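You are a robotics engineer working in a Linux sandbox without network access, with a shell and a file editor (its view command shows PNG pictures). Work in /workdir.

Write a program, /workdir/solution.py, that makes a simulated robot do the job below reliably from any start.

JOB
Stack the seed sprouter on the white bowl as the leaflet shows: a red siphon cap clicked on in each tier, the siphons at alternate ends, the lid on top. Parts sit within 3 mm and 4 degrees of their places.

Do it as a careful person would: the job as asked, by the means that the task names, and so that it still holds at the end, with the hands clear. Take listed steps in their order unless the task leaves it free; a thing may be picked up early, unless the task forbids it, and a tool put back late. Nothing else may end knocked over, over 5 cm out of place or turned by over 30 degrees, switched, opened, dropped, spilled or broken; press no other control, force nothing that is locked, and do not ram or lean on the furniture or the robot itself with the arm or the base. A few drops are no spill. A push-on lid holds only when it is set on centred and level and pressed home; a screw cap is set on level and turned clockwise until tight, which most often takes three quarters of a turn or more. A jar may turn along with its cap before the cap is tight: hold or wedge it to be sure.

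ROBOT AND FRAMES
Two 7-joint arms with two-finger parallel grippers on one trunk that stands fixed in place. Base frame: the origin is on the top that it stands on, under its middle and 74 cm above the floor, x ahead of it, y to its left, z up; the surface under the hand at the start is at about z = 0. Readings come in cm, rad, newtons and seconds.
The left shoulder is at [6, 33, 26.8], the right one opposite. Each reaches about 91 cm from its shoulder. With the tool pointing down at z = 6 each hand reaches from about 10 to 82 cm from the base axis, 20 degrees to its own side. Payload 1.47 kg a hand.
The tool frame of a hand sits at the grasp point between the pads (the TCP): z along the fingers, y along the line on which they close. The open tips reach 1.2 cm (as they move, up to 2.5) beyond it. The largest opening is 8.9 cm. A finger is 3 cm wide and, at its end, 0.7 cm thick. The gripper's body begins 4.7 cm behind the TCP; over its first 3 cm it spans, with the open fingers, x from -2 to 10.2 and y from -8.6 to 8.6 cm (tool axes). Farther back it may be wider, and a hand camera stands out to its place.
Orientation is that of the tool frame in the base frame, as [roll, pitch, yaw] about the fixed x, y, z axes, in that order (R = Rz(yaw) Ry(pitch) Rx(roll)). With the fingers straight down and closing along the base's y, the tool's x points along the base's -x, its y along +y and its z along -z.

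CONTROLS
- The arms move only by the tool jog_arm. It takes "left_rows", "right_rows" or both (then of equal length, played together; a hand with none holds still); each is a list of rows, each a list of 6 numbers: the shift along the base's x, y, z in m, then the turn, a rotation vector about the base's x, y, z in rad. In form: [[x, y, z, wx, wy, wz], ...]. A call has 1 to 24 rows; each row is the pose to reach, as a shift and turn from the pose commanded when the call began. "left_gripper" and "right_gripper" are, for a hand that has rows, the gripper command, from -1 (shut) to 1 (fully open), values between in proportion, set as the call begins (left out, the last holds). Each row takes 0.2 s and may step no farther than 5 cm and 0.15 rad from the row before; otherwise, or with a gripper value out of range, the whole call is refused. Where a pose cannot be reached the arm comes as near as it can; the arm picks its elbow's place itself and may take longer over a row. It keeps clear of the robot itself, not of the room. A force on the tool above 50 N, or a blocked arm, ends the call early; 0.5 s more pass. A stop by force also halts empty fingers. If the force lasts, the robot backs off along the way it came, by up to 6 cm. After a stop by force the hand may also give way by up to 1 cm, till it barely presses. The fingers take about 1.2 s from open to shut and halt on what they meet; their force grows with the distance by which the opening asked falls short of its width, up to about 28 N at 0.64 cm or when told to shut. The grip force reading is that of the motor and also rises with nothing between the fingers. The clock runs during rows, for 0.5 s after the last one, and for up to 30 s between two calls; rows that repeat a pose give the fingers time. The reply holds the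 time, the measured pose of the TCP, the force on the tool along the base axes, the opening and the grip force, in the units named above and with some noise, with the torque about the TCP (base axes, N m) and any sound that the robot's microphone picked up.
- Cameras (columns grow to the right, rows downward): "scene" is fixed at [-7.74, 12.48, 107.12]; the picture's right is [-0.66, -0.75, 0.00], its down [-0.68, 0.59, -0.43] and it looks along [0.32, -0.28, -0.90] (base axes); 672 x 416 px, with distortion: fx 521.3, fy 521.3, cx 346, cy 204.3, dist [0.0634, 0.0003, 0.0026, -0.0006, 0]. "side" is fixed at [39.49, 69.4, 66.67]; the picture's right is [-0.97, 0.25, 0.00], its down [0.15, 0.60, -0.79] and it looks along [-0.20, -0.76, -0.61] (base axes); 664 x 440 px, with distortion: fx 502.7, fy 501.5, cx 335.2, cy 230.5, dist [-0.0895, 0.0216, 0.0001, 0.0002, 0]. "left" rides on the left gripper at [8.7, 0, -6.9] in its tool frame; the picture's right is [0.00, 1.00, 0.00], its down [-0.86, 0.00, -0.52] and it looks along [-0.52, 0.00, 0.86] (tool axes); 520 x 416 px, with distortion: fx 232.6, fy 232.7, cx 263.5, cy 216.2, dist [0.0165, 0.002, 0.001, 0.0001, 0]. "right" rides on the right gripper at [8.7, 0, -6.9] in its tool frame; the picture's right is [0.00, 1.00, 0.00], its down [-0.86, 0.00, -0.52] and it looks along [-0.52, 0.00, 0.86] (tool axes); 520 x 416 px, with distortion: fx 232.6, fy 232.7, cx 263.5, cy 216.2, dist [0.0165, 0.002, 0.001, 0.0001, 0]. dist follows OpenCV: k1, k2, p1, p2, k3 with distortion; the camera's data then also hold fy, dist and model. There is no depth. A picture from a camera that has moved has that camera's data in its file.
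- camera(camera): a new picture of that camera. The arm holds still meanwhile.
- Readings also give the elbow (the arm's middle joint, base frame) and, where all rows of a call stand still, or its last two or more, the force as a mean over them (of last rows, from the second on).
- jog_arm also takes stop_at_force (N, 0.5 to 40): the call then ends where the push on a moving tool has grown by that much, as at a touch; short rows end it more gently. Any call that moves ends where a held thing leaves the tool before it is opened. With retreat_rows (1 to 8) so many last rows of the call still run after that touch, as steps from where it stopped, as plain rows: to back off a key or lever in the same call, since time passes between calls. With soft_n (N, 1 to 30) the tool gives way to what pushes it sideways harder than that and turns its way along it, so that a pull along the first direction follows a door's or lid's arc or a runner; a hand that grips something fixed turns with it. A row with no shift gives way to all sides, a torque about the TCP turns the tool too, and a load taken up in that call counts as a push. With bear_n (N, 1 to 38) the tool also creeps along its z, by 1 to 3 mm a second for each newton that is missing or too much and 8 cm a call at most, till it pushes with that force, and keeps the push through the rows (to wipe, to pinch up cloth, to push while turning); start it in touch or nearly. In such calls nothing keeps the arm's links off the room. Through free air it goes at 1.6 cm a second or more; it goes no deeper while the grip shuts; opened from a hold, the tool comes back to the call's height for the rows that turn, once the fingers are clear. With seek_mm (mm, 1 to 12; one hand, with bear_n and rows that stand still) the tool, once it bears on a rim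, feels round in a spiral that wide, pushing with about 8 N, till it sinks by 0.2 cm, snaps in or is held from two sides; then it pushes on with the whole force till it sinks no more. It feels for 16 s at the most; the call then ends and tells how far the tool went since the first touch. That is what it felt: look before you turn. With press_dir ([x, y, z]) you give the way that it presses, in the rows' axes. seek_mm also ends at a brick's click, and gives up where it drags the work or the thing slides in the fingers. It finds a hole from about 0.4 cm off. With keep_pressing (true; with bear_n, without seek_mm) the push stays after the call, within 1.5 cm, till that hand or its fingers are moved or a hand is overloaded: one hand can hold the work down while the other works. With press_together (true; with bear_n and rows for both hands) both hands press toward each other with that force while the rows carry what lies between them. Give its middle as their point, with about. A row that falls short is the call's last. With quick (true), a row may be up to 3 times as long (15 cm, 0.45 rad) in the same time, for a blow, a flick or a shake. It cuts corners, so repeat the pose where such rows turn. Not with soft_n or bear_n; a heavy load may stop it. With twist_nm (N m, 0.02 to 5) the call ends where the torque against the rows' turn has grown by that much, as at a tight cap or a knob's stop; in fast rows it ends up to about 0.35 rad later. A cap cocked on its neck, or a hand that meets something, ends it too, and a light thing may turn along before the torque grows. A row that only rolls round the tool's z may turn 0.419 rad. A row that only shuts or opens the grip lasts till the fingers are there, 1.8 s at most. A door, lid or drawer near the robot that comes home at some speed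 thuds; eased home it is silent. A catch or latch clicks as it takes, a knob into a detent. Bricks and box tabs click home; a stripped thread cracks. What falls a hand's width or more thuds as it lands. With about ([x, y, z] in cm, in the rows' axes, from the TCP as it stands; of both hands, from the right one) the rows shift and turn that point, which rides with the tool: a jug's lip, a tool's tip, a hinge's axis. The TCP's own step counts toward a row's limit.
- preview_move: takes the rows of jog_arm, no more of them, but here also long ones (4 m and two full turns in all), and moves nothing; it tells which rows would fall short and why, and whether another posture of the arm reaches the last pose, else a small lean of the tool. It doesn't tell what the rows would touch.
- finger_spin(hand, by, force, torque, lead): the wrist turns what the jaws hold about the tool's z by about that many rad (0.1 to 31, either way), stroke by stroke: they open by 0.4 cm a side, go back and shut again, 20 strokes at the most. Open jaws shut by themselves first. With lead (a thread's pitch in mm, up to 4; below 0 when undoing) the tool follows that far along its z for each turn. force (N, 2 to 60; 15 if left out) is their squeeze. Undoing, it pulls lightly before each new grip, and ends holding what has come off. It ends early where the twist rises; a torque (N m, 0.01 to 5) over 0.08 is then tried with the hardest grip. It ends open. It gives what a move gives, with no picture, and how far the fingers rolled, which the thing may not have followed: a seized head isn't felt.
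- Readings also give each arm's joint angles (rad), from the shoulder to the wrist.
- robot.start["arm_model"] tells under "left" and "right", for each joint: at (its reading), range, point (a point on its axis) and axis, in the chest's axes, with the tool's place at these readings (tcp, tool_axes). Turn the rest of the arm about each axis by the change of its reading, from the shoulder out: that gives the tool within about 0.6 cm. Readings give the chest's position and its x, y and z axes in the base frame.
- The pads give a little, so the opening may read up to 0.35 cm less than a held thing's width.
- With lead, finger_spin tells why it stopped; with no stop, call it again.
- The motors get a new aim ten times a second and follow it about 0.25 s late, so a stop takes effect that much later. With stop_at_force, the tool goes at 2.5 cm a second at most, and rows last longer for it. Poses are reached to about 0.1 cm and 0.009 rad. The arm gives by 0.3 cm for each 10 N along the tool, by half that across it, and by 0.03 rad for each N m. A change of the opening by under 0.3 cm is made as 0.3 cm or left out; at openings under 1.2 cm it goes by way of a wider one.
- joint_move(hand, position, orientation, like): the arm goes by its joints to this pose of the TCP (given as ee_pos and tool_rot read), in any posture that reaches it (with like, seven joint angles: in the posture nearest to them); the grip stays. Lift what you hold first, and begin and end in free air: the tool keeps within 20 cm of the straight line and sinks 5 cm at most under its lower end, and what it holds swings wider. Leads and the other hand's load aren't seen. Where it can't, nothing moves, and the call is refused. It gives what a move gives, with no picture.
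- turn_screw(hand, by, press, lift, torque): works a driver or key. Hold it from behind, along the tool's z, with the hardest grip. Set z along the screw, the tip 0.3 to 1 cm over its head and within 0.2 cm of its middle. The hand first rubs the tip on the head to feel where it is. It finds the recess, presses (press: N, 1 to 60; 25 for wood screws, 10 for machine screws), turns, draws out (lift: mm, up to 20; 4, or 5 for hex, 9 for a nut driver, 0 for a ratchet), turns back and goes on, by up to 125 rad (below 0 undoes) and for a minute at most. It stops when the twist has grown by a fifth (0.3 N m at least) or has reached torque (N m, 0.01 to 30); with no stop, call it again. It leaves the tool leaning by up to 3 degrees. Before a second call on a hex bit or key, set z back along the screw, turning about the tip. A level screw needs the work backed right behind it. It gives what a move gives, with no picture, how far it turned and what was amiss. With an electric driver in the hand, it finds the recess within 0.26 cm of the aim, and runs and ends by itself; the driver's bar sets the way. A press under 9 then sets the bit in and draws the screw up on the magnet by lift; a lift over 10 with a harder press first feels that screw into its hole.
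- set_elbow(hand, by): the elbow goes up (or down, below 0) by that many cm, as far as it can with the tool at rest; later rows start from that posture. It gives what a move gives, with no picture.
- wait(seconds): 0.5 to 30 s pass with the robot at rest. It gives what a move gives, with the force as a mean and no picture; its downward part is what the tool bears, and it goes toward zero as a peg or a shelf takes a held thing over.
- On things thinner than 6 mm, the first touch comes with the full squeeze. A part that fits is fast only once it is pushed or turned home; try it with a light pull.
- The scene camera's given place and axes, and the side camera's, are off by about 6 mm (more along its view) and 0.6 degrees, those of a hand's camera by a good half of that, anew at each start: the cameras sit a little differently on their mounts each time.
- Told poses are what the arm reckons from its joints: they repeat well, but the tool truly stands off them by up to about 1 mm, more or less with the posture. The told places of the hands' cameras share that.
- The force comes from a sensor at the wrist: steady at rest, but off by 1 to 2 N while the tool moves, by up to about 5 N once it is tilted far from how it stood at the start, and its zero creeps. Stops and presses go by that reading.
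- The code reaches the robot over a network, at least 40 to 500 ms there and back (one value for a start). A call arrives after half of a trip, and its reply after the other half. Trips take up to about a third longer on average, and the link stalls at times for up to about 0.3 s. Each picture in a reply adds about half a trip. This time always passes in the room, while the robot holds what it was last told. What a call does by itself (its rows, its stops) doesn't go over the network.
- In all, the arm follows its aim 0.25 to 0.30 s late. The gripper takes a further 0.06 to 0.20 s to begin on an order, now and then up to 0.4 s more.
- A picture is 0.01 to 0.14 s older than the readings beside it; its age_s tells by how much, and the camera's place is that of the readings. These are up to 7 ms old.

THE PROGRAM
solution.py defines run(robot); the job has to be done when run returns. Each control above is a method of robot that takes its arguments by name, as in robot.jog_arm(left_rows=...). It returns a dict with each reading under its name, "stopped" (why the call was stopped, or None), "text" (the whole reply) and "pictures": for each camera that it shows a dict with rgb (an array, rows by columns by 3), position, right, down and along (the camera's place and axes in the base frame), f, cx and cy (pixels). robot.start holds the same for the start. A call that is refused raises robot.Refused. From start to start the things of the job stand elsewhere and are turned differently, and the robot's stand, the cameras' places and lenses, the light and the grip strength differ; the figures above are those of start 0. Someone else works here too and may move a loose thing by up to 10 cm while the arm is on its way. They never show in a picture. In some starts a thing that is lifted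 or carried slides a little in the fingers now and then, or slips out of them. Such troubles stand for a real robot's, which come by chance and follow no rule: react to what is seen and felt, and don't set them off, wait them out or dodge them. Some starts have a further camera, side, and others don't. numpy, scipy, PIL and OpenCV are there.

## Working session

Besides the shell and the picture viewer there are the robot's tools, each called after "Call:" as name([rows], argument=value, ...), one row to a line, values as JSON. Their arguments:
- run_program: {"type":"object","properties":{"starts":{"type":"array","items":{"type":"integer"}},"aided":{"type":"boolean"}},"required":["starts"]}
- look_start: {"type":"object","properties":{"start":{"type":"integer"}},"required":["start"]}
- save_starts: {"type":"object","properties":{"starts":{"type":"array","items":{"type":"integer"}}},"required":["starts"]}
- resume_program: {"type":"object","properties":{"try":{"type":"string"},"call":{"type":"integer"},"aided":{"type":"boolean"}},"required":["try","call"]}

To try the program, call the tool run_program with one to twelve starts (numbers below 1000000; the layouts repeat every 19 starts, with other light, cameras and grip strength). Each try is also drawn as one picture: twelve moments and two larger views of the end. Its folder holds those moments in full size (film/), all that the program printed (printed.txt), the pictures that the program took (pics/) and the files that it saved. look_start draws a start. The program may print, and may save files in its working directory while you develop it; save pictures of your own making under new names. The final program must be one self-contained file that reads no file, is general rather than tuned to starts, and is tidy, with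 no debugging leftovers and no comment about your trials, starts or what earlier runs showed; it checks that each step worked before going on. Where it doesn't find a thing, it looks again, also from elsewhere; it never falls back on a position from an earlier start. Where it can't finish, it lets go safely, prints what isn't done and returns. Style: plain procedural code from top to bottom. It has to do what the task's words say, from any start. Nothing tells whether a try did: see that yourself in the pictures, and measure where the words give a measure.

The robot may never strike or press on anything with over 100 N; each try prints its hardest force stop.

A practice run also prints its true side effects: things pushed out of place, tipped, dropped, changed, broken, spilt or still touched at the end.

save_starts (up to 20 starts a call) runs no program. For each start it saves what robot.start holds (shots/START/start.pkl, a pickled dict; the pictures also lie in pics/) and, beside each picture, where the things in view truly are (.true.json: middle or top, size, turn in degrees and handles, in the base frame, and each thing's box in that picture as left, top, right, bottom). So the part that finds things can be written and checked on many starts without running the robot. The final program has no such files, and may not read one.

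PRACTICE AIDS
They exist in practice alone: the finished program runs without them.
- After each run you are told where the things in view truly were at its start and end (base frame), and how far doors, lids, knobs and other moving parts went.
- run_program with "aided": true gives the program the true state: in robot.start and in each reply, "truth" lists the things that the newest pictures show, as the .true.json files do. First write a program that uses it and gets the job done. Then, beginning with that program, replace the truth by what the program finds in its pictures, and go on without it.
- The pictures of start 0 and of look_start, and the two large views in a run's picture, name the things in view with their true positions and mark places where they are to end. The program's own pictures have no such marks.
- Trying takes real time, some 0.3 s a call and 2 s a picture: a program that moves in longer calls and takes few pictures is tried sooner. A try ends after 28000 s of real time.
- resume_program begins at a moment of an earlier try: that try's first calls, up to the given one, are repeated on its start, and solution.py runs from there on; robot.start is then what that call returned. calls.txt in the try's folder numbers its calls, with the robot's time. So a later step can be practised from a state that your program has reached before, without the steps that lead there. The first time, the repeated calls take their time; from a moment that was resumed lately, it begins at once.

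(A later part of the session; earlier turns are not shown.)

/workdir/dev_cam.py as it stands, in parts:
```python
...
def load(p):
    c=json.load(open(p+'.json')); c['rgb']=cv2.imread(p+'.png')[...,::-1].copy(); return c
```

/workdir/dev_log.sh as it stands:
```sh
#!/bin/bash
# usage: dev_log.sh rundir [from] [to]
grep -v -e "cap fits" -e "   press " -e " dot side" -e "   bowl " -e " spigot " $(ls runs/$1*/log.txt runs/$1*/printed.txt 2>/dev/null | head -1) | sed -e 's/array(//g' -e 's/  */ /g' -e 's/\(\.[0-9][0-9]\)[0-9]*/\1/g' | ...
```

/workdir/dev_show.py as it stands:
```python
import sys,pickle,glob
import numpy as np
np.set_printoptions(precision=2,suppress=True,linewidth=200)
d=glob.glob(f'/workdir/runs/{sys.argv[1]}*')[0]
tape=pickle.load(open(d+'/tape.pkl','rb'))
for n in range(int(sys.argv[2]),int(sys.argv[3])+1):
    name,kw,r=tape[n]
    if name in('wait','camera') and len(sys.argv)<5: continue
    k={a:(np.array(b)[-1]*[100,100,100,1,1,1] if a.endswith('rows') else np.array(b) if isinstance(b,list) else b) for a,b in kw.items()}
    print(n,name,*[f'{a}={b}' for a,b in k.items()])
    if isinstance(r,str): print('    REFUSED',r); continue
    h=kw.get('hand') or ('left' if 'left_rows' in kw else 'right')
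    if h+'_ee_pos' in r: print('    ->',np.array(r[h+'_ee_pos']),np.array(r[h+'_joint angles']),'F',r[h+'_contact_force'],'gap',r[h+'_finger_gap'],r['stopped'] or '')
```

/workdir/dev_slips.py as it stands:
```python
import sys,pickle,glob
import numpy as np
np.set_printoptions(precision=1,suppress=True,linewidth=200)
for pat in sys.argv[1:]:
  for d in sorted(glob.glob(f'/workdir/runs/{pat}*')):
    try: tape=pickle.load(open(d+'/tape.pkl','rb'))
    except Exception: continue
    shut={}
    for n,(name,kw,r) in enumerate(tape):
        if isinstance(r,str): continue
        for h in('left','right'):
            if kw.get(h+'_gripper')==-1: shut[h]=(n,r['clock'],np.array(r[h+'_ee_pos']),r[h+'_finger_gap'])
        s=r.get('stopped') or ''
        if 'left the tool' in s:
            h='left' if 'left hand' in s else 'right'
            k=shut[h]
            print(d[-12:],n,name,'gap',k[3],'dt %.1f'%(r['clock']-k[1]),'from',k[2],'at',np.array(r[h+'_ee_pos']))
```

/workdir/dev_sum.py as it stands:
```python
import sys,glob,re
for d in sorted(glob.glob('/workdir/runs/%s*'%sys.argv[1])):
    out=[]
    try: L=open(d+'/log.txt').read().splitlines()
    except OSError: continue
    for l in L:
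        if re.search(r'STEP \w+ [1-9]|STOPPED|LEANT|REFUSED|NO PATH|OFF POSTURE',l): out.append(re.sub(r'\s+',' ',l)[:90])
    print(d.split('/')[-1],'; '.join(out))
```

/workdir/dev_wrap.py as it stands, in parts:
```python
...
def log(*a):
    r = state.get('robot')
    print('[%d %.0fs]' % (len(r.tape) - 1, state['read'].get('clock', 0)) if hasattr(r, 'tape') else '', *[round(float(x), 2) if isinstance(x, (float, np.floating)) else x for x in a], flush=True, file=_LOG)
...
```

Call:
run_program(starts=[5012,5013,5014,5015,5016,5017,5018,5019,5020,5021,5022,5028])

```text
start 5012: the program ran to its end; ended at 1033 s after 677 calls; force stops 0; side effects: none; picture: runs/043_start5012/film.png
truly, at the start (base frame, cm): drip bowl middle [29.4, 4.6, 2.4], turned -94.0 degrees; sprouting tier middle [27.5, 20.8, 2.9], turned -177.0 degrees; sprouting tier middle [27.9, 41.4, 2.9], turned 46.0 degrees; sprouting tier middle [34.1, -13.7, 2.9], turned -7.0 degrees; sprouter lid middle [34.5, -29.4, 2.4], turned -30.0 degrees; siphon cap middle [23.0, -7.8, 1.8], turned -33.0 degrees; siphon cap middle [22.9, -15.8, 1.8], turned -128.0 degrees; siphon cap middle [17.0, -21.2, 0.9], turned -83.0 degrees; sprouter leaflet middle [57.8, 3.6, 13.3], turned -89.0 degrees; siphon board middle [30.4, -19.9, 0.5], turned -97.0 degrees; tray board middle [29.9, 31.1, 0.5], turned -89.0 degrees
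truly, at the end (base frame, cm): drip bowl middle [29.4, 4.6, 2.4], turned -94.0 degrees; sprouting tier middle [29.4, 4.6, 9.6], turned 86.0 degrees; sprouting tier middle [29.3, 4.6, 13.0], turned -94.0 degrees; sprouting tier middle [29.4, 4.6, 6.2], turned -94.0 degrees; sprouter lid middle [29.4, 4.6, 15.9], turned 86.0 degrees; siphon cap middle [29.1, -0.2, 6.1], turned 2.0 degrees; siphon cap middle [29.7, 9.4, 9.5], turned 96.0 degrees; siphon cap middle [29.0, -0.2, 12.9], turned 88.0 degrees; tray board middle [29.9, 31.1, 0.5], turned -89.0 degrees; siphon board middle [30.4, -19.9, 0.5], turned -97.0 degrees
The sprouter is stacked.
cpu 34.0

start 5013: the program ran to its end; ended at 791 s after 512 calls; force stops 0; side effects: none; picture: runs/043_start5013/film.png
truly, at the start (base frame, cm): drip bowl middle [35.8, -2.3, 2.4], turned -109.0 degrees; sprouting tier middle [39.3, 16.0, 2.9], turned -1.0 degrees; sprouting tier middle [41.8, 34.0, 2.9], turned 63.0 degrees; sprouting tier middle [41.0, -20.0, 2.9], turned -2.0 degrees; sprouter lid middle [42.7, -37.4, 2.4], turned -151.0 degrees; siphon cap middle [29.0, -14.1, 1.8], turned -174.0 degrees; siphon cap middle [28.6, -26.2, 2.0], turned -92.0 degrees; siphon cap middle [28.5, -30.3, 1.8], turned -5.0 degrees; sprouter leaflet middle [61.9, -0.8, 13.3], turned -90.0 degrees; tray board middle [39.4, 22.6, 0.5], turned -91.0 degrees; siphon board middle [37.8, -26.5, 0.5], turned -92.0 degrees
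truly, at the end (base frame, cm): drip bowl middle [35.8, -2.3, 2.4], turned -109.0 degrees; sprouting tier middle [35.9, -2.2, 9.6], turned 71.0 degrees; sprouting tier middle [35.8, -2.3, 13.0], turned -109.0 degrees; sprouting tier middle [35.9, -2.2, 6.2], turned -109.0 degrees; sprouter lid middle [35.7, -2.3, 15.9], turned -109.0 degrees; siphon cap middle [34.4, -6.8, 6.1], turned -76.0 degrees; siphon cap middle [37.4, 2.3, 9.5], turned -96.0 degrees; siphon cap middle [34.2, -6.8, 12.9], turned -154.0 degrees; siphon board middle [37.8, -26.5, 0.5], turned -92.0 degrees; tray board middle [39.4, 22.6, 0.5], turned -91.0 degrees
The sprouter is stacked.
cpu 19.9

start 5014: the program ran to its end; ended at 826 s after 556 calls; force stops 0; side effects: none; picture: runs/043_start5014/film.png
truly, at the start (base frame, cm): drip bowl middle [34.1, 2.1, 2.4], turned -145.0 degrees; sprouting tier middle [32.4, 21.4, 2.9], turned 160.0 degrees; sprouting tier middle [38.2, 36.2, 2.9], turned -11.0 degrees; sprouting tier middle [35.2, -16.6, 2.9], turned 0.0 degrees; sprouter lid middle [35.7, -32.5, 2.4], turned 146.0 degrees; siphon cap middle [23.2, -11.9, 1.8], turned 41.0 degrees; siphon cap middle [23.0, -23.3, 2.0], turned -90.0 degrees; siphon cap middle [15.0, -27.2, 0.9], turned -174.0 degrees; sprouter leaflet middle [57.5, 4.8, 13.3], turned -90.0 degrees; siphon board middle [32.2, -23.3, 0.5], turned -90.0 degrees; tray board middle [32.5, 25.8, 0.5], turned -97.0 degrees
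truly, at the end (base frame, cm): drip bowl middle [34.1, 2.1, 2.4], turned -145.0 degrees; sprouting tier middle [34.2, 2.1, 9.6], turned 35.0 degrees; sprouting tier middle [34.1, 2.1, 13.0], turned -146.0 degrees; sprouting tier middle [34.1, 2.0, 6.2], turned -145.0 degrees; sprouter lid middle [34.1, 2.1, 15.9], turned -145.0 degrees; siphon cap middle [30.2, -0.7, 6.1], turned -89.0 degrees; siphon cap middle [38.1, 4.9, 9.5], turned -27.0 degrees; siphon cap middle [30.2, -0.6, 12.9], turned -167.0 degrees; tray board middle [32.5, 25.8, 0.5], turned -97.0 degrees; siphon board middle [32.2, -23.3, 0.5], turned -90.0 degrees
The sprouter is stacked.
cpu 23.7

start 5015: the program ran to its end; ended at 909 s after 671 calls; force stops 0; side effects: none; picture: runs/043_start5015/film.png
truly, at the start (base frame, cm): drip bowl middle [24.8, 7.6, 2.4], turned 94.0 degrees; sprouting tier middle [27.0, 24.6, 2.9], turned -11.0 degrees; sprouting tier middle [29.5, 37.5, 2.9], turned -11.0 degrees; sprouting tier middle [29.9, -12.8, 2.9], turned 0.0 degrees; sprouter lid middle [29.9, -26.0, 2.4], turned 0.0 degrees; siphon cap middle [17.9, -10.3, 1.8], turned -173.0 degrees; siphon cap middle [17.7, -19.4, 2.0], turned -90.0 degrees; siphon cap middle [11.4, -21.1, 0.9], turned -89.0 degrees; sprouter leaflet middle [52.6, 9.9, 13.3], turned -90.0 degrees; siphon board middle [26.9, -19.4, 0.5], turned -90.0 degrees; tray board middle [28.3, 31.0, 0.5], turned -101.0 degrees
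truly, at the end (base frame, cm): drip bowl middle [24.8, 7.6, 2.4], turned 94.0 degrees; sprouting tier middle [24.8, 7.5, 9.6], turned -86.0 degrees; sprouting tier middle [24.8, 7.6, 13.0], turned 94.0 degrees; sprouting tier middle [24.9, 7.6, 6.2], turned 94.0 degrees; sprouter lid middle [24.8, 7.5, 15.9], turned 94.0 degrees; siphon cap middle [24.6, 12.4, 6.1], turned 29.0 degrees; siphon cap middle [25.1, 2.7, 9.5], turned -92.0 degrees; siphon cap middle [24.5, 12.4, 12.9], turned 169.0 degrees; tray board middle [28.3, 31.0, 0.5], turned -101.0 degrees; siphon board middle [26.9, -19.4, 0.5], turned -90.0 degrees; sprouter leaflet middle [52.6, 9.9, 13.3], turned -90.0 degrees
The sprouter is stacked.
cpu 22.9

start 5016: the program ran to its end; ended at 777 s after 551 calls; force stops 0; side effects: none; picture: runs/043_start5016/film.png
truly, at the start (base frame, cm): drip bowl middle [23.4, -9.1, 2.4], turned -172.0 degrees; sprouting tier middle [25.7, 9.5, 2.9], turned -138.0 degrees; sprouting tier middle [34.6, 24.0, 2.9], turned -13.0 degrees; sprouting tier middle [29.9, -27.8, 2.9], turned 0.0 degrees; sprouter lid middle [36.8, -45.2, 2.4], turned -164.0 degrees; siphon cap middle [17.7, -28.4, 2.0], turned -90.0 degrees; siphon cap middle [19.0, -32.3, 1.8], turned 22.0 degrees; siphon cap middle [16.7, -36.2, 1.8], turned 101.0 degrees; sprouter leaflet middle [51.9, -10.1, 13.3], turned -93.0 degrees; siphon board middle [26.9, -34.4, 0.5], turned -90.0 degrees; tray board middle [27.7, 14.5, 0.5], turned -102.0 degrees
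truly, at the end (base frame, cm): drip bowl middle [17.4, -9.5, 2.4], turned -172.0 degrees; sprouting tier middle [17.3, -9.6, 9.6], turned 9.0 degrees; sprouting tier middle [17.3, -9.6, 13.0], turned -171.0 degrees; sprouting tier middle [17.4, -9.6, 6.2], turned -172.0 degrees; sprouter lid middle [17.4, -9.5, 15.9], turned 8.0 degrees; siphon cap middle [12.6, -10.3, 6.1], turned -54.0 degrees; siphon cap middle [22.1, -8.9, 9.5], turned 76.0 degrees; siphon cap middle [12.6, -10.3, 12.9], turned -51.0 degrees; siphon board middle [26.9, -34.4, 0.5], turned -90.0 degrees; sprouter leaflet middle [51.9, -10.1, 13.3], turned -93.0 degrees; tray board middle [27.7, 14.5, 0.5], turned -102.0 degrees
The sprouter is stacked.
cpu 23.0

start 5017: the program ran to its end; ended at 746 s after 545 calls; force stops 0; side effects: none; picture: runs/043_start5017/film.png
truly, at the start (base frame, cm): drip bowl middle [32.2, 5.1, 2.4], turned -122.0 degrees; sprouting tier middle [34.6, 23.4, 2.9], turned -3.0 degrees; sprouting tier middle [35.3, 36.6, 2.9], turned -3.0 degrees; sprouting tier middle [34.9, -12.8, 2.9], turned 0.0 degrees; sprouter lid middle [40.2, -32.6, 2.3], turned 108.0 degrees; siphon cap middle [22.9, -10.1, 1.8], turned -130.0 degrees; siphon cap middle [22.7, -19.4, 2.0], turned -90.0 degrees; siphon cap middle [26.9, -23.8, 1.8], turned -1.0 degrees; sprouter leaflet middle [57.8, 2.5, 13.3], turned -88.0 degrees; tray board middle [35.0, 30.0, 0.5], turned -93.0 degrees; siphon board middle [31.9, -19.4, 0.5], turned -90.0 degrees
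truly, at the end (base frame, cm): drip bowl middle [32.3, 5.1, 2.4], turned -122.0 degrees; sprouting tier middle [32.3, 5.1, 9.6], turned 58.0 degrees; sprouting tier middle [32.3, 5.0, 13.0], turned -122.0 degrees; sprouting tier middle [32.3, 5.1, 6.2], turned -122.0 degrees; sprouter lid middle [32.2, 5.1, 15.9], turned -123.0 degrees; siphon cap middle [29.7, 1.0, 6.1], turned -51.0 degrees; siphon cap middle [34.9, 9.1, 9.5], turned 4.0 degrees; siphon cap middle [29.7, 1.0, 12.9], turned -115.0 degrees; tray board middle [35.0, 30.0, 0.5], turned -93.0 degrees; siphon board middle [31.9, -19.4, 0.5], turned -90.0 degrees
The sprouter is stacked.
cpu 24.9

start 5018: the program ran to its end; ended at 1010 s after 695 calls; force stops 0; side effects: none; picture: runs/043_start5018/film.png
truly, at the start (base frame, cm): drip bowl middle [40.4, -4.9, 2.4], turned 72.0 degrees; sprouting tier middle [36.6, 13.7, 2.9], turned 0.0 degrees; sprouting tier middle [32.2, 28.8, 2.9], turned 46.0 degrees; sprouting tier middle [39.9, -22.8, 2.9], turned 0.0 degrees; sprouter lid middle [43.1, -39.7, 2.4], turned 108.0 degrees; siphon cap middle [29.3, -24.1, 1.8], turned 12.0 degrees; siphon cap middle [28.1, -32.3, 1.8], turned -153.0 degrees; siphon cap middle [22.8, -35.8, 1.1], turned -156.0 degrees; sprouter leaflet middle [62.0, -8.0, 13.3], turned -88.0 degrees; siphon board middle [36.9, -29.4, 0.5], turned -90.0 degrees; tray board middle [36.6, 20.3, 0.5], turned -90.0 degrees
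truly, at the end (base frame, cm): drip bowl middle [40.4, -4.8, 2.4], turned 72.0 degrees; sprouting tier middle [40.5, -4.8, 9.6], turned -108.0 degrees; sprouting tier middle [40.4, -4.8, 13.0], turned 72.0 degrees; sprouting tier middle [40.5, -4.8, 6.2], turned 72.0 degrees; sprouter lid middle [40.4, -4.8, 15.9], turned 72.0 degrees; siphon cap middle [41.9, -0.2, 6.1], turned -109.0 degrees; siphon cap middle [39.0, -9.4, 9.5], turned -138.0 degrees; siphon cap middle [41.9, -0.2, 12.9], turned 10.0 degrees; siphon board middle [36.9, -29.4, 0.5], turned -90.0 degrees; tray board middle [36.6, 20.3, 0.5], turned -90.0 degrees
The sprouter is stacked.
cpu 35.9

start 5019: the program ran to its end; ended at 686 s after 482 calls; force stops 0; side effects: none; picture: runs/043_start5019/film.png
truly, at the start (base frame, cm): drip bowl middle [38.8, -7.0, 2.4], turned -170.0 degrees; sprouting tier middle [34.8, 10.2, 2.9], turned -8.0 degrees; sprouting tier middle [37.0, 30.9, 2.9], turned -105.0 degrees; sprouting tier middle [39.9, -22.8, 2.9], turned 0.0 degrees; sprouter lid middle [43.2, -41.3, 2.4], turned -57.0 degrees; siphon cap middle [29.0, -20.5, 1.8], turned 62.0 degrees; siphon cap middle [27.7, -29.4, 2.0], turned -90.0 degrees; siphon cap middle [20.5, -35.3, 0.9], turned 68.0 degrees; siphon board middle [36.9, -29.4, 0.5], turned -90.0 degrees; tray board middle [37.8, 19.9, 0.5], turned -93.0 degrees; sprouter leaflet middle [62.8, -2.1, 13.3], turned -90.0 degrees
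truly, at the end (base frame, cm): drip bowl middle [38.8, -7.0, 2.4], turned -170.0 degrees; sprouting tier middle [38.9, -7.1, 9.6], turned 11.0 degrees; sprouting tier middle [38.9, -7.2, 13.0], turned -169.0 degrees; sprouting tier middle [38.9, -7.0, 6.2], turned -169.0 degrees; sprouter lid middle [38.9, -7.2, 15.9], turned 11.0 degrees; siphon cap middle [34.1, -7.9, 6.1], turned -50.0 degrees; siphon cap middle [43.6, -6.2, 9.5], turned -160.0 degrees; siphon cap middle [34.2, -8.1, 12.9], turned -149.0 degrees; siphon board middle [36.9, -29.4, 0.5], turned -90.0 degrees; tray board middle [37.8, 19.9, 0.5], turned -93.0 degrees
The sprouter is stacked.
cpu 18.3

start 5020: the program ran to its end; ended at 756 s after 501 calls; force stops 0; side effects: none; picture: runs/043_start5020/film.png
truly, at the start (base frame, cm): drip bowl middle [33.4, 5.1, 2.4], turned 113.0 degrees; sprouting tier middle [37.0, 22.6, 2.9], turned -2.0 degrees; sprouting tier middle [41.7, 40.7, 2.9], turned 73.0 degrees; sprouting tier middle [39.9, -12.8, 2.9], turned 0.0 degrees; sprouter lid middle [42.6, -28.3, 2.4], turned -82.0 degrees; siphon cap middle [27.6, -9.3, 1.8], turned -87.0 degrees; siphon cap middle [29.4, -17.9, 1.8], turned -26.0 degrees; siphon cap middle [23.1, -21.6, 1.1], turned -171.0 degrees; siphon board middle [36.9, -19.4, 0.5], turned -90.0 degrees; tray board middle [37.3, 29.2, 0.5], turned -92.0 degrees; sprouter leaflet middle [62.5, 13.1, 13.3], turned -92.0 degrees
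truly, at the end (base frame, cm): drip bowl middle [33.4, 5.1, 2.4], turned 113.0 degrees; sprouting tier middle [33.5, 5.2, 9.6], turned -67.0 degrees; sprouting tier middle [33.5, 5.3, 13.0], turned 112.0 degrees; sprouting tier middle [33.5, 5.2, 6.2], turned 113.0 degrees; sprouter lid middle [33.5, 5.2, 15.9], turned -68.0 degrees; siphon cap middle [31.7, 9.6, 6.1], turned 140.0 degrees; siphon cap middle [35.4, 0.8, 9.5], turned -41.0 degrees; siphon cap middle [31.7, 9.7, 12.9], turned 104.0 degrees; tray board middle [37.3, 29.2, 0.5], turned -92.0 degrees; siphon board middle [36.9, -19.4, 0.5], turned -90.0 degrees; sprouter leaflet middle [62.5, 13.1, 13.3], turned -92.0 degrees
The sprouter is stacked.
cpu 20.7

start 5021: the program ran to its end; ended at 680 s after 489 calls; force stops 0; side effects: none; picture: runs/043_start5021/film.png
truly, at the start (base frame, cm): drip bowl middle [36.8, 4.9, 2.4], turned -73.0 degrees; sprouting tier middle [33.8, 25.0, 2.9], turned 169.0 degrees; sprouting tier middle [44.7, 39.6, 2.9], turned 170.0 degrees; sprouting tier middle [39.9, -12.8, 2.9], turned 0.0 degrees; sprouter lid middle [42.4, -30.6, 2.4], turned 69.0 degrees; siphon cap middle [27.7, -13.4, 2.0], turned -90.0 degrees; siphon cap middle [30.8, -20.3, 1.8], turned 79.0 degrees; siphon cap middle [22.1, -29.7, 0.8], turned 57.0 degrees; siphon board middle [36.9, -19.4, 0.5], turned -90.0 degrees; sprouter leaflet middle [63.2, 1.0, 13.3], turned -91.0 degrees; tray board middle [39.0, 30.6, 0.5], turned -100.0 degrees
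truly, at the end (base frame, cm): drip bowl middle [36.8, 4.9, 2.4], turned -73.0 degrees; sprouting tier middle [36.9, 4.9, 9.6], turned 107.0 degrees; sprouting tier middle [36.9, 4.9, 13.0], turned -73.0 degrees; sprouting tier middle [36.8, 4.9, 6.2], turned -73.0 degrees; sprouter lid middle [36.9, 4.9, 15.9], turned 107.0 degrees; siphon cap middle [38.2, 0.3, 6.1], turned -88.0 degrees; siphon cap middle [35.5, 9.5, 9.5], turned -86.0 degrees; siphon cap middle [38.3, 0.3, 12.9], turned -143.0 degrees; tray board middle [39.0, 30.6, 0.5], turned -100.0 degrees; siphon board middle [36.9, -19.4, 0.5], turned -90.0 degrees
The sprouter is stacked.
cpu 16.0

start 5022: the program ran to its end; ended at 856 s after 535 calls; force stops 0; side effects: none; picture: runs/043_start5022/film.png
truly, at the start (base frame, cm): drip bowl middle [33.2, -3.4, 2.4], turned -72.0 degrees; sprouting tier middle [32.0, 18.6, 2.9], turned 10.0 degrees; sprouting tier middle [33.2, 30.3, 2.9], turned 10.0 degrees; sprouting tier middle [39.0, -22.3, 2.9], turned 6.0 degrees; sprouter lid middle [38.7, -42.0, 2.3], turned -16.0 degrees; siphon cap middle [28.9, -23.3, 1.8], turned 41.0 degrees; siphon cap middle [28.0, -29.0, 1.8], turned 22.0 degrees; siphon cap middle [19.5, -39.4, 0.9], turned -34.0 degrees; sprouter leaflet middle [62.2, -0.7, 13.3], turned -93.0 degrees; siphon board middle [36.6, -29.2, 0.5], turned -84.0 degrees; tray board middle [34.4, 23.8, 0.5], turned -80.0 degrees
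truly, at the end (base frame, cm): drip bowl middle [33.3, -3.4, 2.4], turned -72.0 degrees; sprouting tier middle [33.3, -3.4, 9.6], turned 108.0 degrees; sprouting tier middle [33.4, -3.4, 13.0], turned -73.0 degrees; sprouting tier middle [33.3, -3.4, 6.2], turned -72.0 degrees; sprouter lid middle [33.3, -3.4, 15.9], turned 107.0 degrees; siphon cap middle [34.7, -7.9, 6.1], turned -19.0 degrees; siphon cap middle [31.9, 1.2, 9.5], turned -5.0 degrees; siphon cap middle [34.8, -8.0, 12.9], turned -11.0 degrees; siphon board middle [36.6, -29.2, 0.5], turned -84.0 degrees; tray board middle [34.4, 23.8, 0.5], turned -80.0 degrees
The sprouter is stacked.
cpu 20.7

start 5028: the program ran to its end; ended at 687 s after 483 calls; force stops 0; side effects: none; picture: runs/043_start5028/film.png
truly, at the start (base frame, cm): drip bowl middle [32.6, 0.1, 2.4], turned 150.0 degrees; sprouting tier middle [35.0, 16.1, 2.9], turned -3.0 degrees; sprouting tier middle [39.1, 31.6, 2.9], turned -92.0 degrees; sprouting tier middle [35.2, -16.0, 2.9], turned 173.0 degrees; sprouter lid middle [34.9, -31.0, 2.4], turned 0.0 degrees; siphon cap middle [22.7, -18.4, 2.0], turned -90.0 degrees; siphon cap middle [22.7, -24.4, 2.0], turned -90.0 degrees; siphon cap middle [19.0, -27.5, 1.2], turned -170.0 degrees; sprouter leaflet middle [56.4, 0.1, 13.3], turned -90.0 degrees; tray board middle [35.4, 22.7, 0.5], turned -93.0 degrees; siphon board middle [31.9, -24.4, 0.5], turned -90.0 degrees
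truly, at the end (base frame, cm): drip bowl middle [32.6, 0.1, 2.4], turned 150.0 degrees; sprouting tier middle [32.7, 0.1, 9.6], turned -30.0 degrees; sprouting tier middle [32.7, 0.2, 13.0], turned 150.0 degrees; sprouting tier middle [32.7, 0.1, 6.2], turned 150.0 degrees; sprouter lid middle [32.7, 0.2, 15.9], turned -30.0 degrees; siphon cap middle [28.5, 2.5, 6.1], turned -30.0 degrees; siphon cap middle [36.9, -2.3, 9.5], turned -64.0 degrees; siphon cap middle [28.5, 2.6, 12.9], turned 178.0 degrees; siphon board middle [31.9, -24.4, 0.5], turned -90.0 degrees; tray board middle [35.4, 22.7, 0.5], turned -93.0 degrees
The sprouter is stacked.
cpu 16.4
```

```bash
cd /workdir; python dev_sum.py 043 | cut -c1-220; python dev_slips.py 043; cat > dev_audit.py <<'E'
import re,glob,sys,pickle,numpy as np
for pat in sys.argv[1:]:
  for d in sorted(glob.glob(f'runs/{pat}*')):
    try: L=open(d+'/log.txt').read().split('\n'); tape=pickle.load(open(d+'/tape.pkl','rb'))
    except Exception: continue
    for l in L:
        m=re.search(r'\] +stack \[(.*?)\] (\S+) shift \[(.*?)\] found (\S+)',l)
        if m:
            s=np.array(m.group(3).split(),float)
            if np.linalg.norm(s)>0.25 or float(m.group(4))<0.8: print(d[5:],l[:130])
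        if re.search('NO PATH|REFUSED|UNSETTLED|LEANT|grip None|plan None',l): print(d[5:],l[:130])
    for n,(name,kw,r) in enumerate(tape):
        if isinstance(r,str): continue
        if name=='joint_move':
            f=np.linalg.norm(r[kw['hand']+'_contact_force'])
            if f>4.5: print(d[5:],n,'force',round(f,1),r[kw['hand']+'_ee_pos'],r[kw['hand']+'_finger_gap'])
E
python dev_audit.py 043
```

```text
043_start5012 [467 710s] STEP fit_siphon 1 level 3
043_start5013 [97 164s] STEP stack_tier 1 level 0
043_start5014 [294 435s] STEP fit_siphon 1 level 2
043_start5015 [507 686s] STEP fit_siphon 1 level 3; [595 804s] STOPPED jog_arm stopped in row 5 (left hand): the held thing left the tool; the; [619 835s] STEP close_lid 1 level 3
043_start5016 [23 30s] STEP get_ready 1 level 0
043_start5017 [139 180s] STEP fit_siphon 1 level 1
043_start5018 [411 594s] STEP fit_siphon 1 level 3; [451 651s] STEP fit_siphon 2 level 3; [588 858s] STEP fit_siphon 3 level 3
043_start5019 
043_start5020 
043_start5021 
043_start5022 
043_start5028 [130 184s] STEP fit_siphon 1 level 1
43_start5015 595 jog_arm gap 2.37 dt 3.2 from [ 29.9 -26.1   4.7] at [ 29.8 -26.   10.6]
043_start5015 [199 269s]    stack [24.87  7.69  8.19] 93.6 shift [0.03 0.03 0.02] found 0.79 0.02 tilt 0.02 
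043_start5022 111 force 5.2 [40.12, -24.28, 6.67] 1.67
043_start5022 411 force 5.2 [40.13, -24.28, 6.66] 1.67
```

```bash
cd /workdir; W=170 ./dev_log.sh 043_start5018 385 590 | grep -v "press\| end " | cut -c1-170; python dev_show.py 043_start5022 108 114; for r in 5012:467 5013:97 5014:294 5017:139 5028:130; do echo == $r; W=150 ./dev_log.sh 043_start${r%:*} $((${r#*:}-32)) ${r#*:} | grep -v "press\| end \|survey" | tail -5; done
```

```text
[385 560s] cap from hover [ 0.05 0.02 -0.04] found 1.0 
[387 566s] lowered [ 0. -0.04 0.73] [-0.2 0.1 1.3]
[396 577s] stack [40.5 -4.83 15. ] 71.73 shift [0.03 0.04 0. ] found 1.0 0.02 tilt 0.02 
[399 580s] stack [40.48 -4.83 15. ] 71.82 shift [-0.01 0. -0.01] found 0.96 0.03 tilt 0.06 
[402 583s] stack [40.49 -4.86 14.99] 71.75 shift [ 0.01 -0.03 -0.01] found 0.99 0.03 tilt 0.04 
[405 586s] stack [40.5 -4.83 15.01] 71.73 shift [0.01 0.04 0.02] found 1.0 0.04 tilt 0.0 
[411 594s] survey ('lid', [ 43.2, -39.9, 1.8]), 0.98) ('tier', [ 43.2, -39.5, 4.9]), 0.66) ('tier', [40.8, -2.7, 4.9]), 0.47) ('tier', [ 6. , -32.7, 4.9]), 0.41) ('tier',
[411 594s] STEP fit_siphon 1 level 3
[419 606s] cap [ 22.75 -35.83 1.19] [0. 0. 1.] found 0.92 0.06 
[419 606s] cap plan ('left', 15.47, 50, [-0.2 , 0. , 2.65]), [0.64, 0. , 0.77]), [0.96, 0.72, 0.33, 1.63, 0.75, 0.49, 1.59]))
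[423 614s] cap from hover [ 0.04 0.06 -0.06] found 1.0 
[428 622s] lowered [ 0.03 -0.07 0.71] [ 0.1 -0.2 0.5]
[436 632s] stack [40.48 -4.85 15. ] 71.8 shift [-0.02 -0.02 -0. ] found 1.0 0.02 tilt 0.01 
[439 636s] stack [40.48 -4.87 15.01] 71.75 shift [ 0.01 -0.02 0.01] found 0.96 0.03 tilt 0.06 
[442 640s] stack [40.49 -4.85 15. ] 71.72 shift [ 0.01 0.02 -0.01] found 1.0 0.03 tilt 0.04 
[445 642s] stack [40.48 -4.86 15.02] 71.75 shift [-0.01 -0.01 0.02] found 1.0 0.04 tilt 0.0 
[451 651s] survey ('lid', [ 43.2, -39.5, 1.8]), 0.98) ('tier', [ 43.2, -39.1, 4.9]), 0.66) ('tier', [40.8, -2.7, 4.9]), 0.48) ('tier', [ 6. , -32.7, 4.9]), 0.39) ('tier',
[451 651s] STEP fit_siphon 2 level 3
[459 665s] cap [ 22.76 -35.82 1.21] [0. 0. 1.] found 0.89 0.06 
[459 665s] cap plan ('left', 18.68, 0, [0. , 0. , 2.45]), [-0., 0., 1.]), [ 1.21, 1.08, 0.3 , 0.78, -0.28, 1.31, 1.95]))
[463 672s] cap from hover [ 0.06 0.02 -0.02] found 0.94 
[465 679s] lowered [ 0.05 -0.01 0.07] [0.1 0. 0.2]
[466 680s] shut 1.68 [ 0.3 -0.3 0.2] [ 0. -0. 2.51]
[471 689s] lowered [-0.04 -0.01 0.74] [-0.1 0.2 0.7]
[471 689s] set down 0.14 1.68
[483 702s] cap [ 39.82 -22.89 2.11] [0. 0. 1.] found 0.95 0.06 
[483 702s] cap plan ('left', 9.78, 50, [-0.2 , -0. , 2.65]), [ 0.64, -0. , 0.77]), [ 1.25, 0.92, 0.04, 1.16, -0.73, 1.33, -1.06]))
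[489 714s] cap from hover [-0.08 -0.02 -0.07] found 1.0 
[494 723s] lowered [-0.03 0.02 0.04] [-0.1 -0.3 0.2]
[495 725s] shut 1.68 [ 0.1 -0.2 0.1] [-0.2 -0. 2.69]
[500 737s] lowered [ 0.01 -0.01 0.69] [0. 0.1 0.1]
[500 737s] set down 0.09 1.68
[511 749s] cap [ 39.95 -22.86 1.67] [0.87 0.5 0. ] found 0.93 0.06 
[516 757s] cap [ 39.96 -22.86 1.69] [0.87 0.5 0. ] found 0.95 0.03 
[516 757s] cap plan ('right', 3.74, 60, [-0.1 , 0. , 2.65]), [ 0.87, -0. , -0.5 ]), [ 0.38, 0.26, -0.03, 2.1 , -0.08, 1.3 , -0.13]))
[525 774s] cap from hover [ 0.01 -0.02 -0.02] found 0.94 
[530 783s] lowered [ 0.01 -0.04 0.03] [0.2 0. 0.6]
[531 784s] shut 1.68 [ 0.4 -0.1 0.6] [-0.09 -0. 2.7 ]
[543 802s] lowered [ 0.02 -0.08 0.65] [ 1.3 -0.2 0.9]
[543 802s] set down 0.05 1.68
[556 817s] cap [ 39.98 -22.84 1.95] [0. 0. 1.] found 0.79 0.06 
[556 817s] cap plan ('right', 0.91, None, [0. , 0. , 2.3]), [ 0., 0., -1.]), [ 0.29, -0.16, 0. , 2.63, 0. , 0.67, -2.07]))
[562 824s] cap from hover [ 0.02 -0.01 -0.02] found 1.0 
[564 830s] lowered [0.05 0.02 0.04] [0.5 0. 0.5]
[565 832s] shut 0.0 [ 0.3 -0.2 0.4] [ 0.02 -0. 2.33]
[573 842s] stack [40.58 -4.88 14.94] 71.74 shift [ 0.1 -0.01 -0.07] found 1.0 0.02 tilt 0.0 
[576 845s] stack [40.55 -4.86 14.98] 71.64 shift [-0.03 0.01 0.04] found 0.98 0.03 tilt 0.12 
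[579 848s] stack [40.55 -4.84 14.96] 71.66 shift [ 0. 0.03 -0.02] found 0.98 0.02 tilt 0.15 
[582 850s] stack [40.59 -4.86 14.95] 71.65 shift [ 0.04 -0.02 -0. ] found 1.0 0.04 tilt 0.01 
[588 858s] survey ('lid', [ 43.2, -39.9, 1.8]), 0.97) ('tier', [ 43.2, -39.5, 4.9]), 0.66) ('tier', [40.8, -2.7, 4.9]), 0.48) ('tier', [ 6. , -32.3, 4.9]), 0.4) ('tier', 
[588 858s] STEP fit_siphon 3 level 3
108 joint_move hand=right position=[ 20.23 -23.21   8.48] like=[ 0.09 -0.33  0.46  2.79  0.19  1.19 -1.74] orientation=[-2.61 -0.06  2.09]
    -> [ 20.23 -23.22   8.44] [ 0.1  -0.33  0.46  2.79  0.19  1.19 -1.73] F [-0.5, -0.4, -0.2] gap 1.67 
109 joint_move hand=right position=[ 28.83 -20.54   7.71] like=[-0.34  0.12  0.51  2.48  0.36  1.24 -2.18] orientation=[-2.65 -0.6   1.97]
    -> [ 28.82 -20.52   7.7 ] [-0.33  0.12  0.51  2.48  0.36  1.24 -2.18] F [-1.8, 0.3, 1.5] gap 1.67 
110 joint_move hand=right position=[ 34.27 -21.44   7.19] like=[-0.54  0.32  0.53  2.33  0.44  1.26 -2.38] orientation=[-2.81 -0.85  1.97]
    -> [ 34.32 -21.42   7.18] [-0.52  0.32  0.52  2.33  0.44  1.26 -2.38] F [-2.6, 0.7, 2.0] gap 1.67 
111 joint_move hand=right position=[ 40.09 -24.31   6.61] like=[-0.73  0.52  0.56  2.19  0.52  1.28 -2.59] orientation=[ 3.14 -1.05  2.09]
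    -> [ 40.12 -24.28   6.67] [-0.73  0.52  0.56  2.19  0.52  1.29 -2.59] F [-4.3, 1.2, 2.6] gap 1.67 
112 jog_arm right_rows=[-0.03 -0.03 -2.72 -0.   -0.    0.  ] stop_at_force=4.0
    -> [ 40.1  -24.31   3.84] [-0.71  0.6   0.53  2.18  0.5   1.23 -2.6 ] F [-4.0, 0.9, 2.6] gap 1.67 
113 jog_arm right_rows=[-0.01 -0.   -1.09 -0.   -0.    0.  ] stop_at_force=3.0
    -> [ 40.13 -24.34   3.42] [-0.71  0.61  0.53  2.17  0.49  1.22 -2.61] F [-3.5, 0.7, 3.2] gap 1.67 stopped in row 7 (right hand): the force on the tool changed by as much as was asked; the commanded pose now lies on the row's line, as far along as the tool got
114 jog_arm right_rows=[0.   0.   0.05 0.   0.   0.  ]
    -> [ 40.11 -24.33   3.42] [-0.71  0.61  0.53  2.17  0.49  1.22 -2.61] F [-3.5, 0.8, 3.2] gap 1.67 
== 5012:467
[452 694s] stack [29.3 4.64 14.98] -93.64 shift [0.01 0.01 0.02] found 1.0 0.02 tilt 0.02 
[455 697s] stack [29.3 4.65 15.01] -93.69 shift [0. 0.01 0.03] found 1.0 0.03 tilt 0.08 
[458 700s] stack [29.29 4.6 14.97] -93.73 shift [-0.01 -0.05 -0.03] found 0.99 0.03 tilt 0.04 
[461 703s] stack [29.33 4.61 14.98] -93.72 shift [0.04 0.01 0.01] found 1.0 0.04 tilt 0.01 
[467 710s] STEP fit_siphon 1 level 3
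== 5013:97
[73 121s] stack [35.73 -2.21 4.84] -109.09 shift [-0.01 0.02 0.04] found 0.91 0.05 tilt 0.01 
[79 127s] in hand [0.25 4.89 0.41] shift [-1.78 0.03 -0.05] turn [-0.02 0.25 0.1 ] found 0.46 0.13 
[90 153s] on stack tier [0. 0. 0.] yaw -0.0 tilt 0.0 found 0.0 1.5 
[90 153s] stack [35.81 -2.29 4.79] -108.99 shift [ 0.08 -0.08 -0.04] found 1.0 0.03 tilt 0.02 
[97 164s] STEP stack_tier 1 level 0
== 5014:294
[279 418s] stack [34.09 2.03 11.48] 35.16 shift [-0.03 -0. -0.03] found 1.0 0.02 tilt 0.04 
[282 421s] stack [34.1 2.03 11.53] 35.16 shift [0. 0. 0.04] found 0.98 0.03 tilt 0.02 
[285 424s] stack [34.11 2.07 11.51] 35.21 shift [ 0.02 0.03 -0.02] found 1.0 0.03 tilt 0.05 
[288 427s] stack [34.13 2.03 11.51] 35.18 shift [ 0.02 -0.04 -0. ] found 1.0 0.04 tilt 0.02 
[294 435s] STEP fit_siphon 1 level 2
== 5017:139
[120 161s] stack [32.35 5.13 8.18] -122.35 shift [-0. -0. -0.02] found 1.0 0.02 tilt 0.02 
[123 164s] stack [32.31 5.17 8.18] -122.28 shift [-0.04 0.04 0.01] found 0.99 0.03 tilt 0.01 
[126 166s] stack [32.31 5.12 8.19] -122.43 shift [-0. -0.05 0.01] found 0.99 0.02 tilt 0.05 
[129 169s] stack [32.34 5.15 8.21] -122.23 shift [0.03 0.03 0.02] found 1.0 0.04 tilt 0.0 
[139 180s] STEP fit_siphon 1 level 1
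== 5028:130
[115 167s] stack [32.58 0.23 8.16] 149.88 shift [-0.02 0.02 -0.03] found 0.95 0.02 tilt 0.02 
[118 170s] stack [32.59 0.2 8.18] 149.84 shift [ 0.01 -0.03 0.02] found 0.93 0.03 tilt 0.08 
[121 173s] stack [32.58 0.2 8.17] 149.88 shift [-0.01 -0. -0.01] found 0.96 0.02 tilt 0.02 
[124 176s] stack [32.57 0.19 8.22] 149.84 shift [-0. -0.01 0.05] found 1.0 0.04 tilt 0.01 
[130 184s] STEP fit_siphon 1 level 1
```

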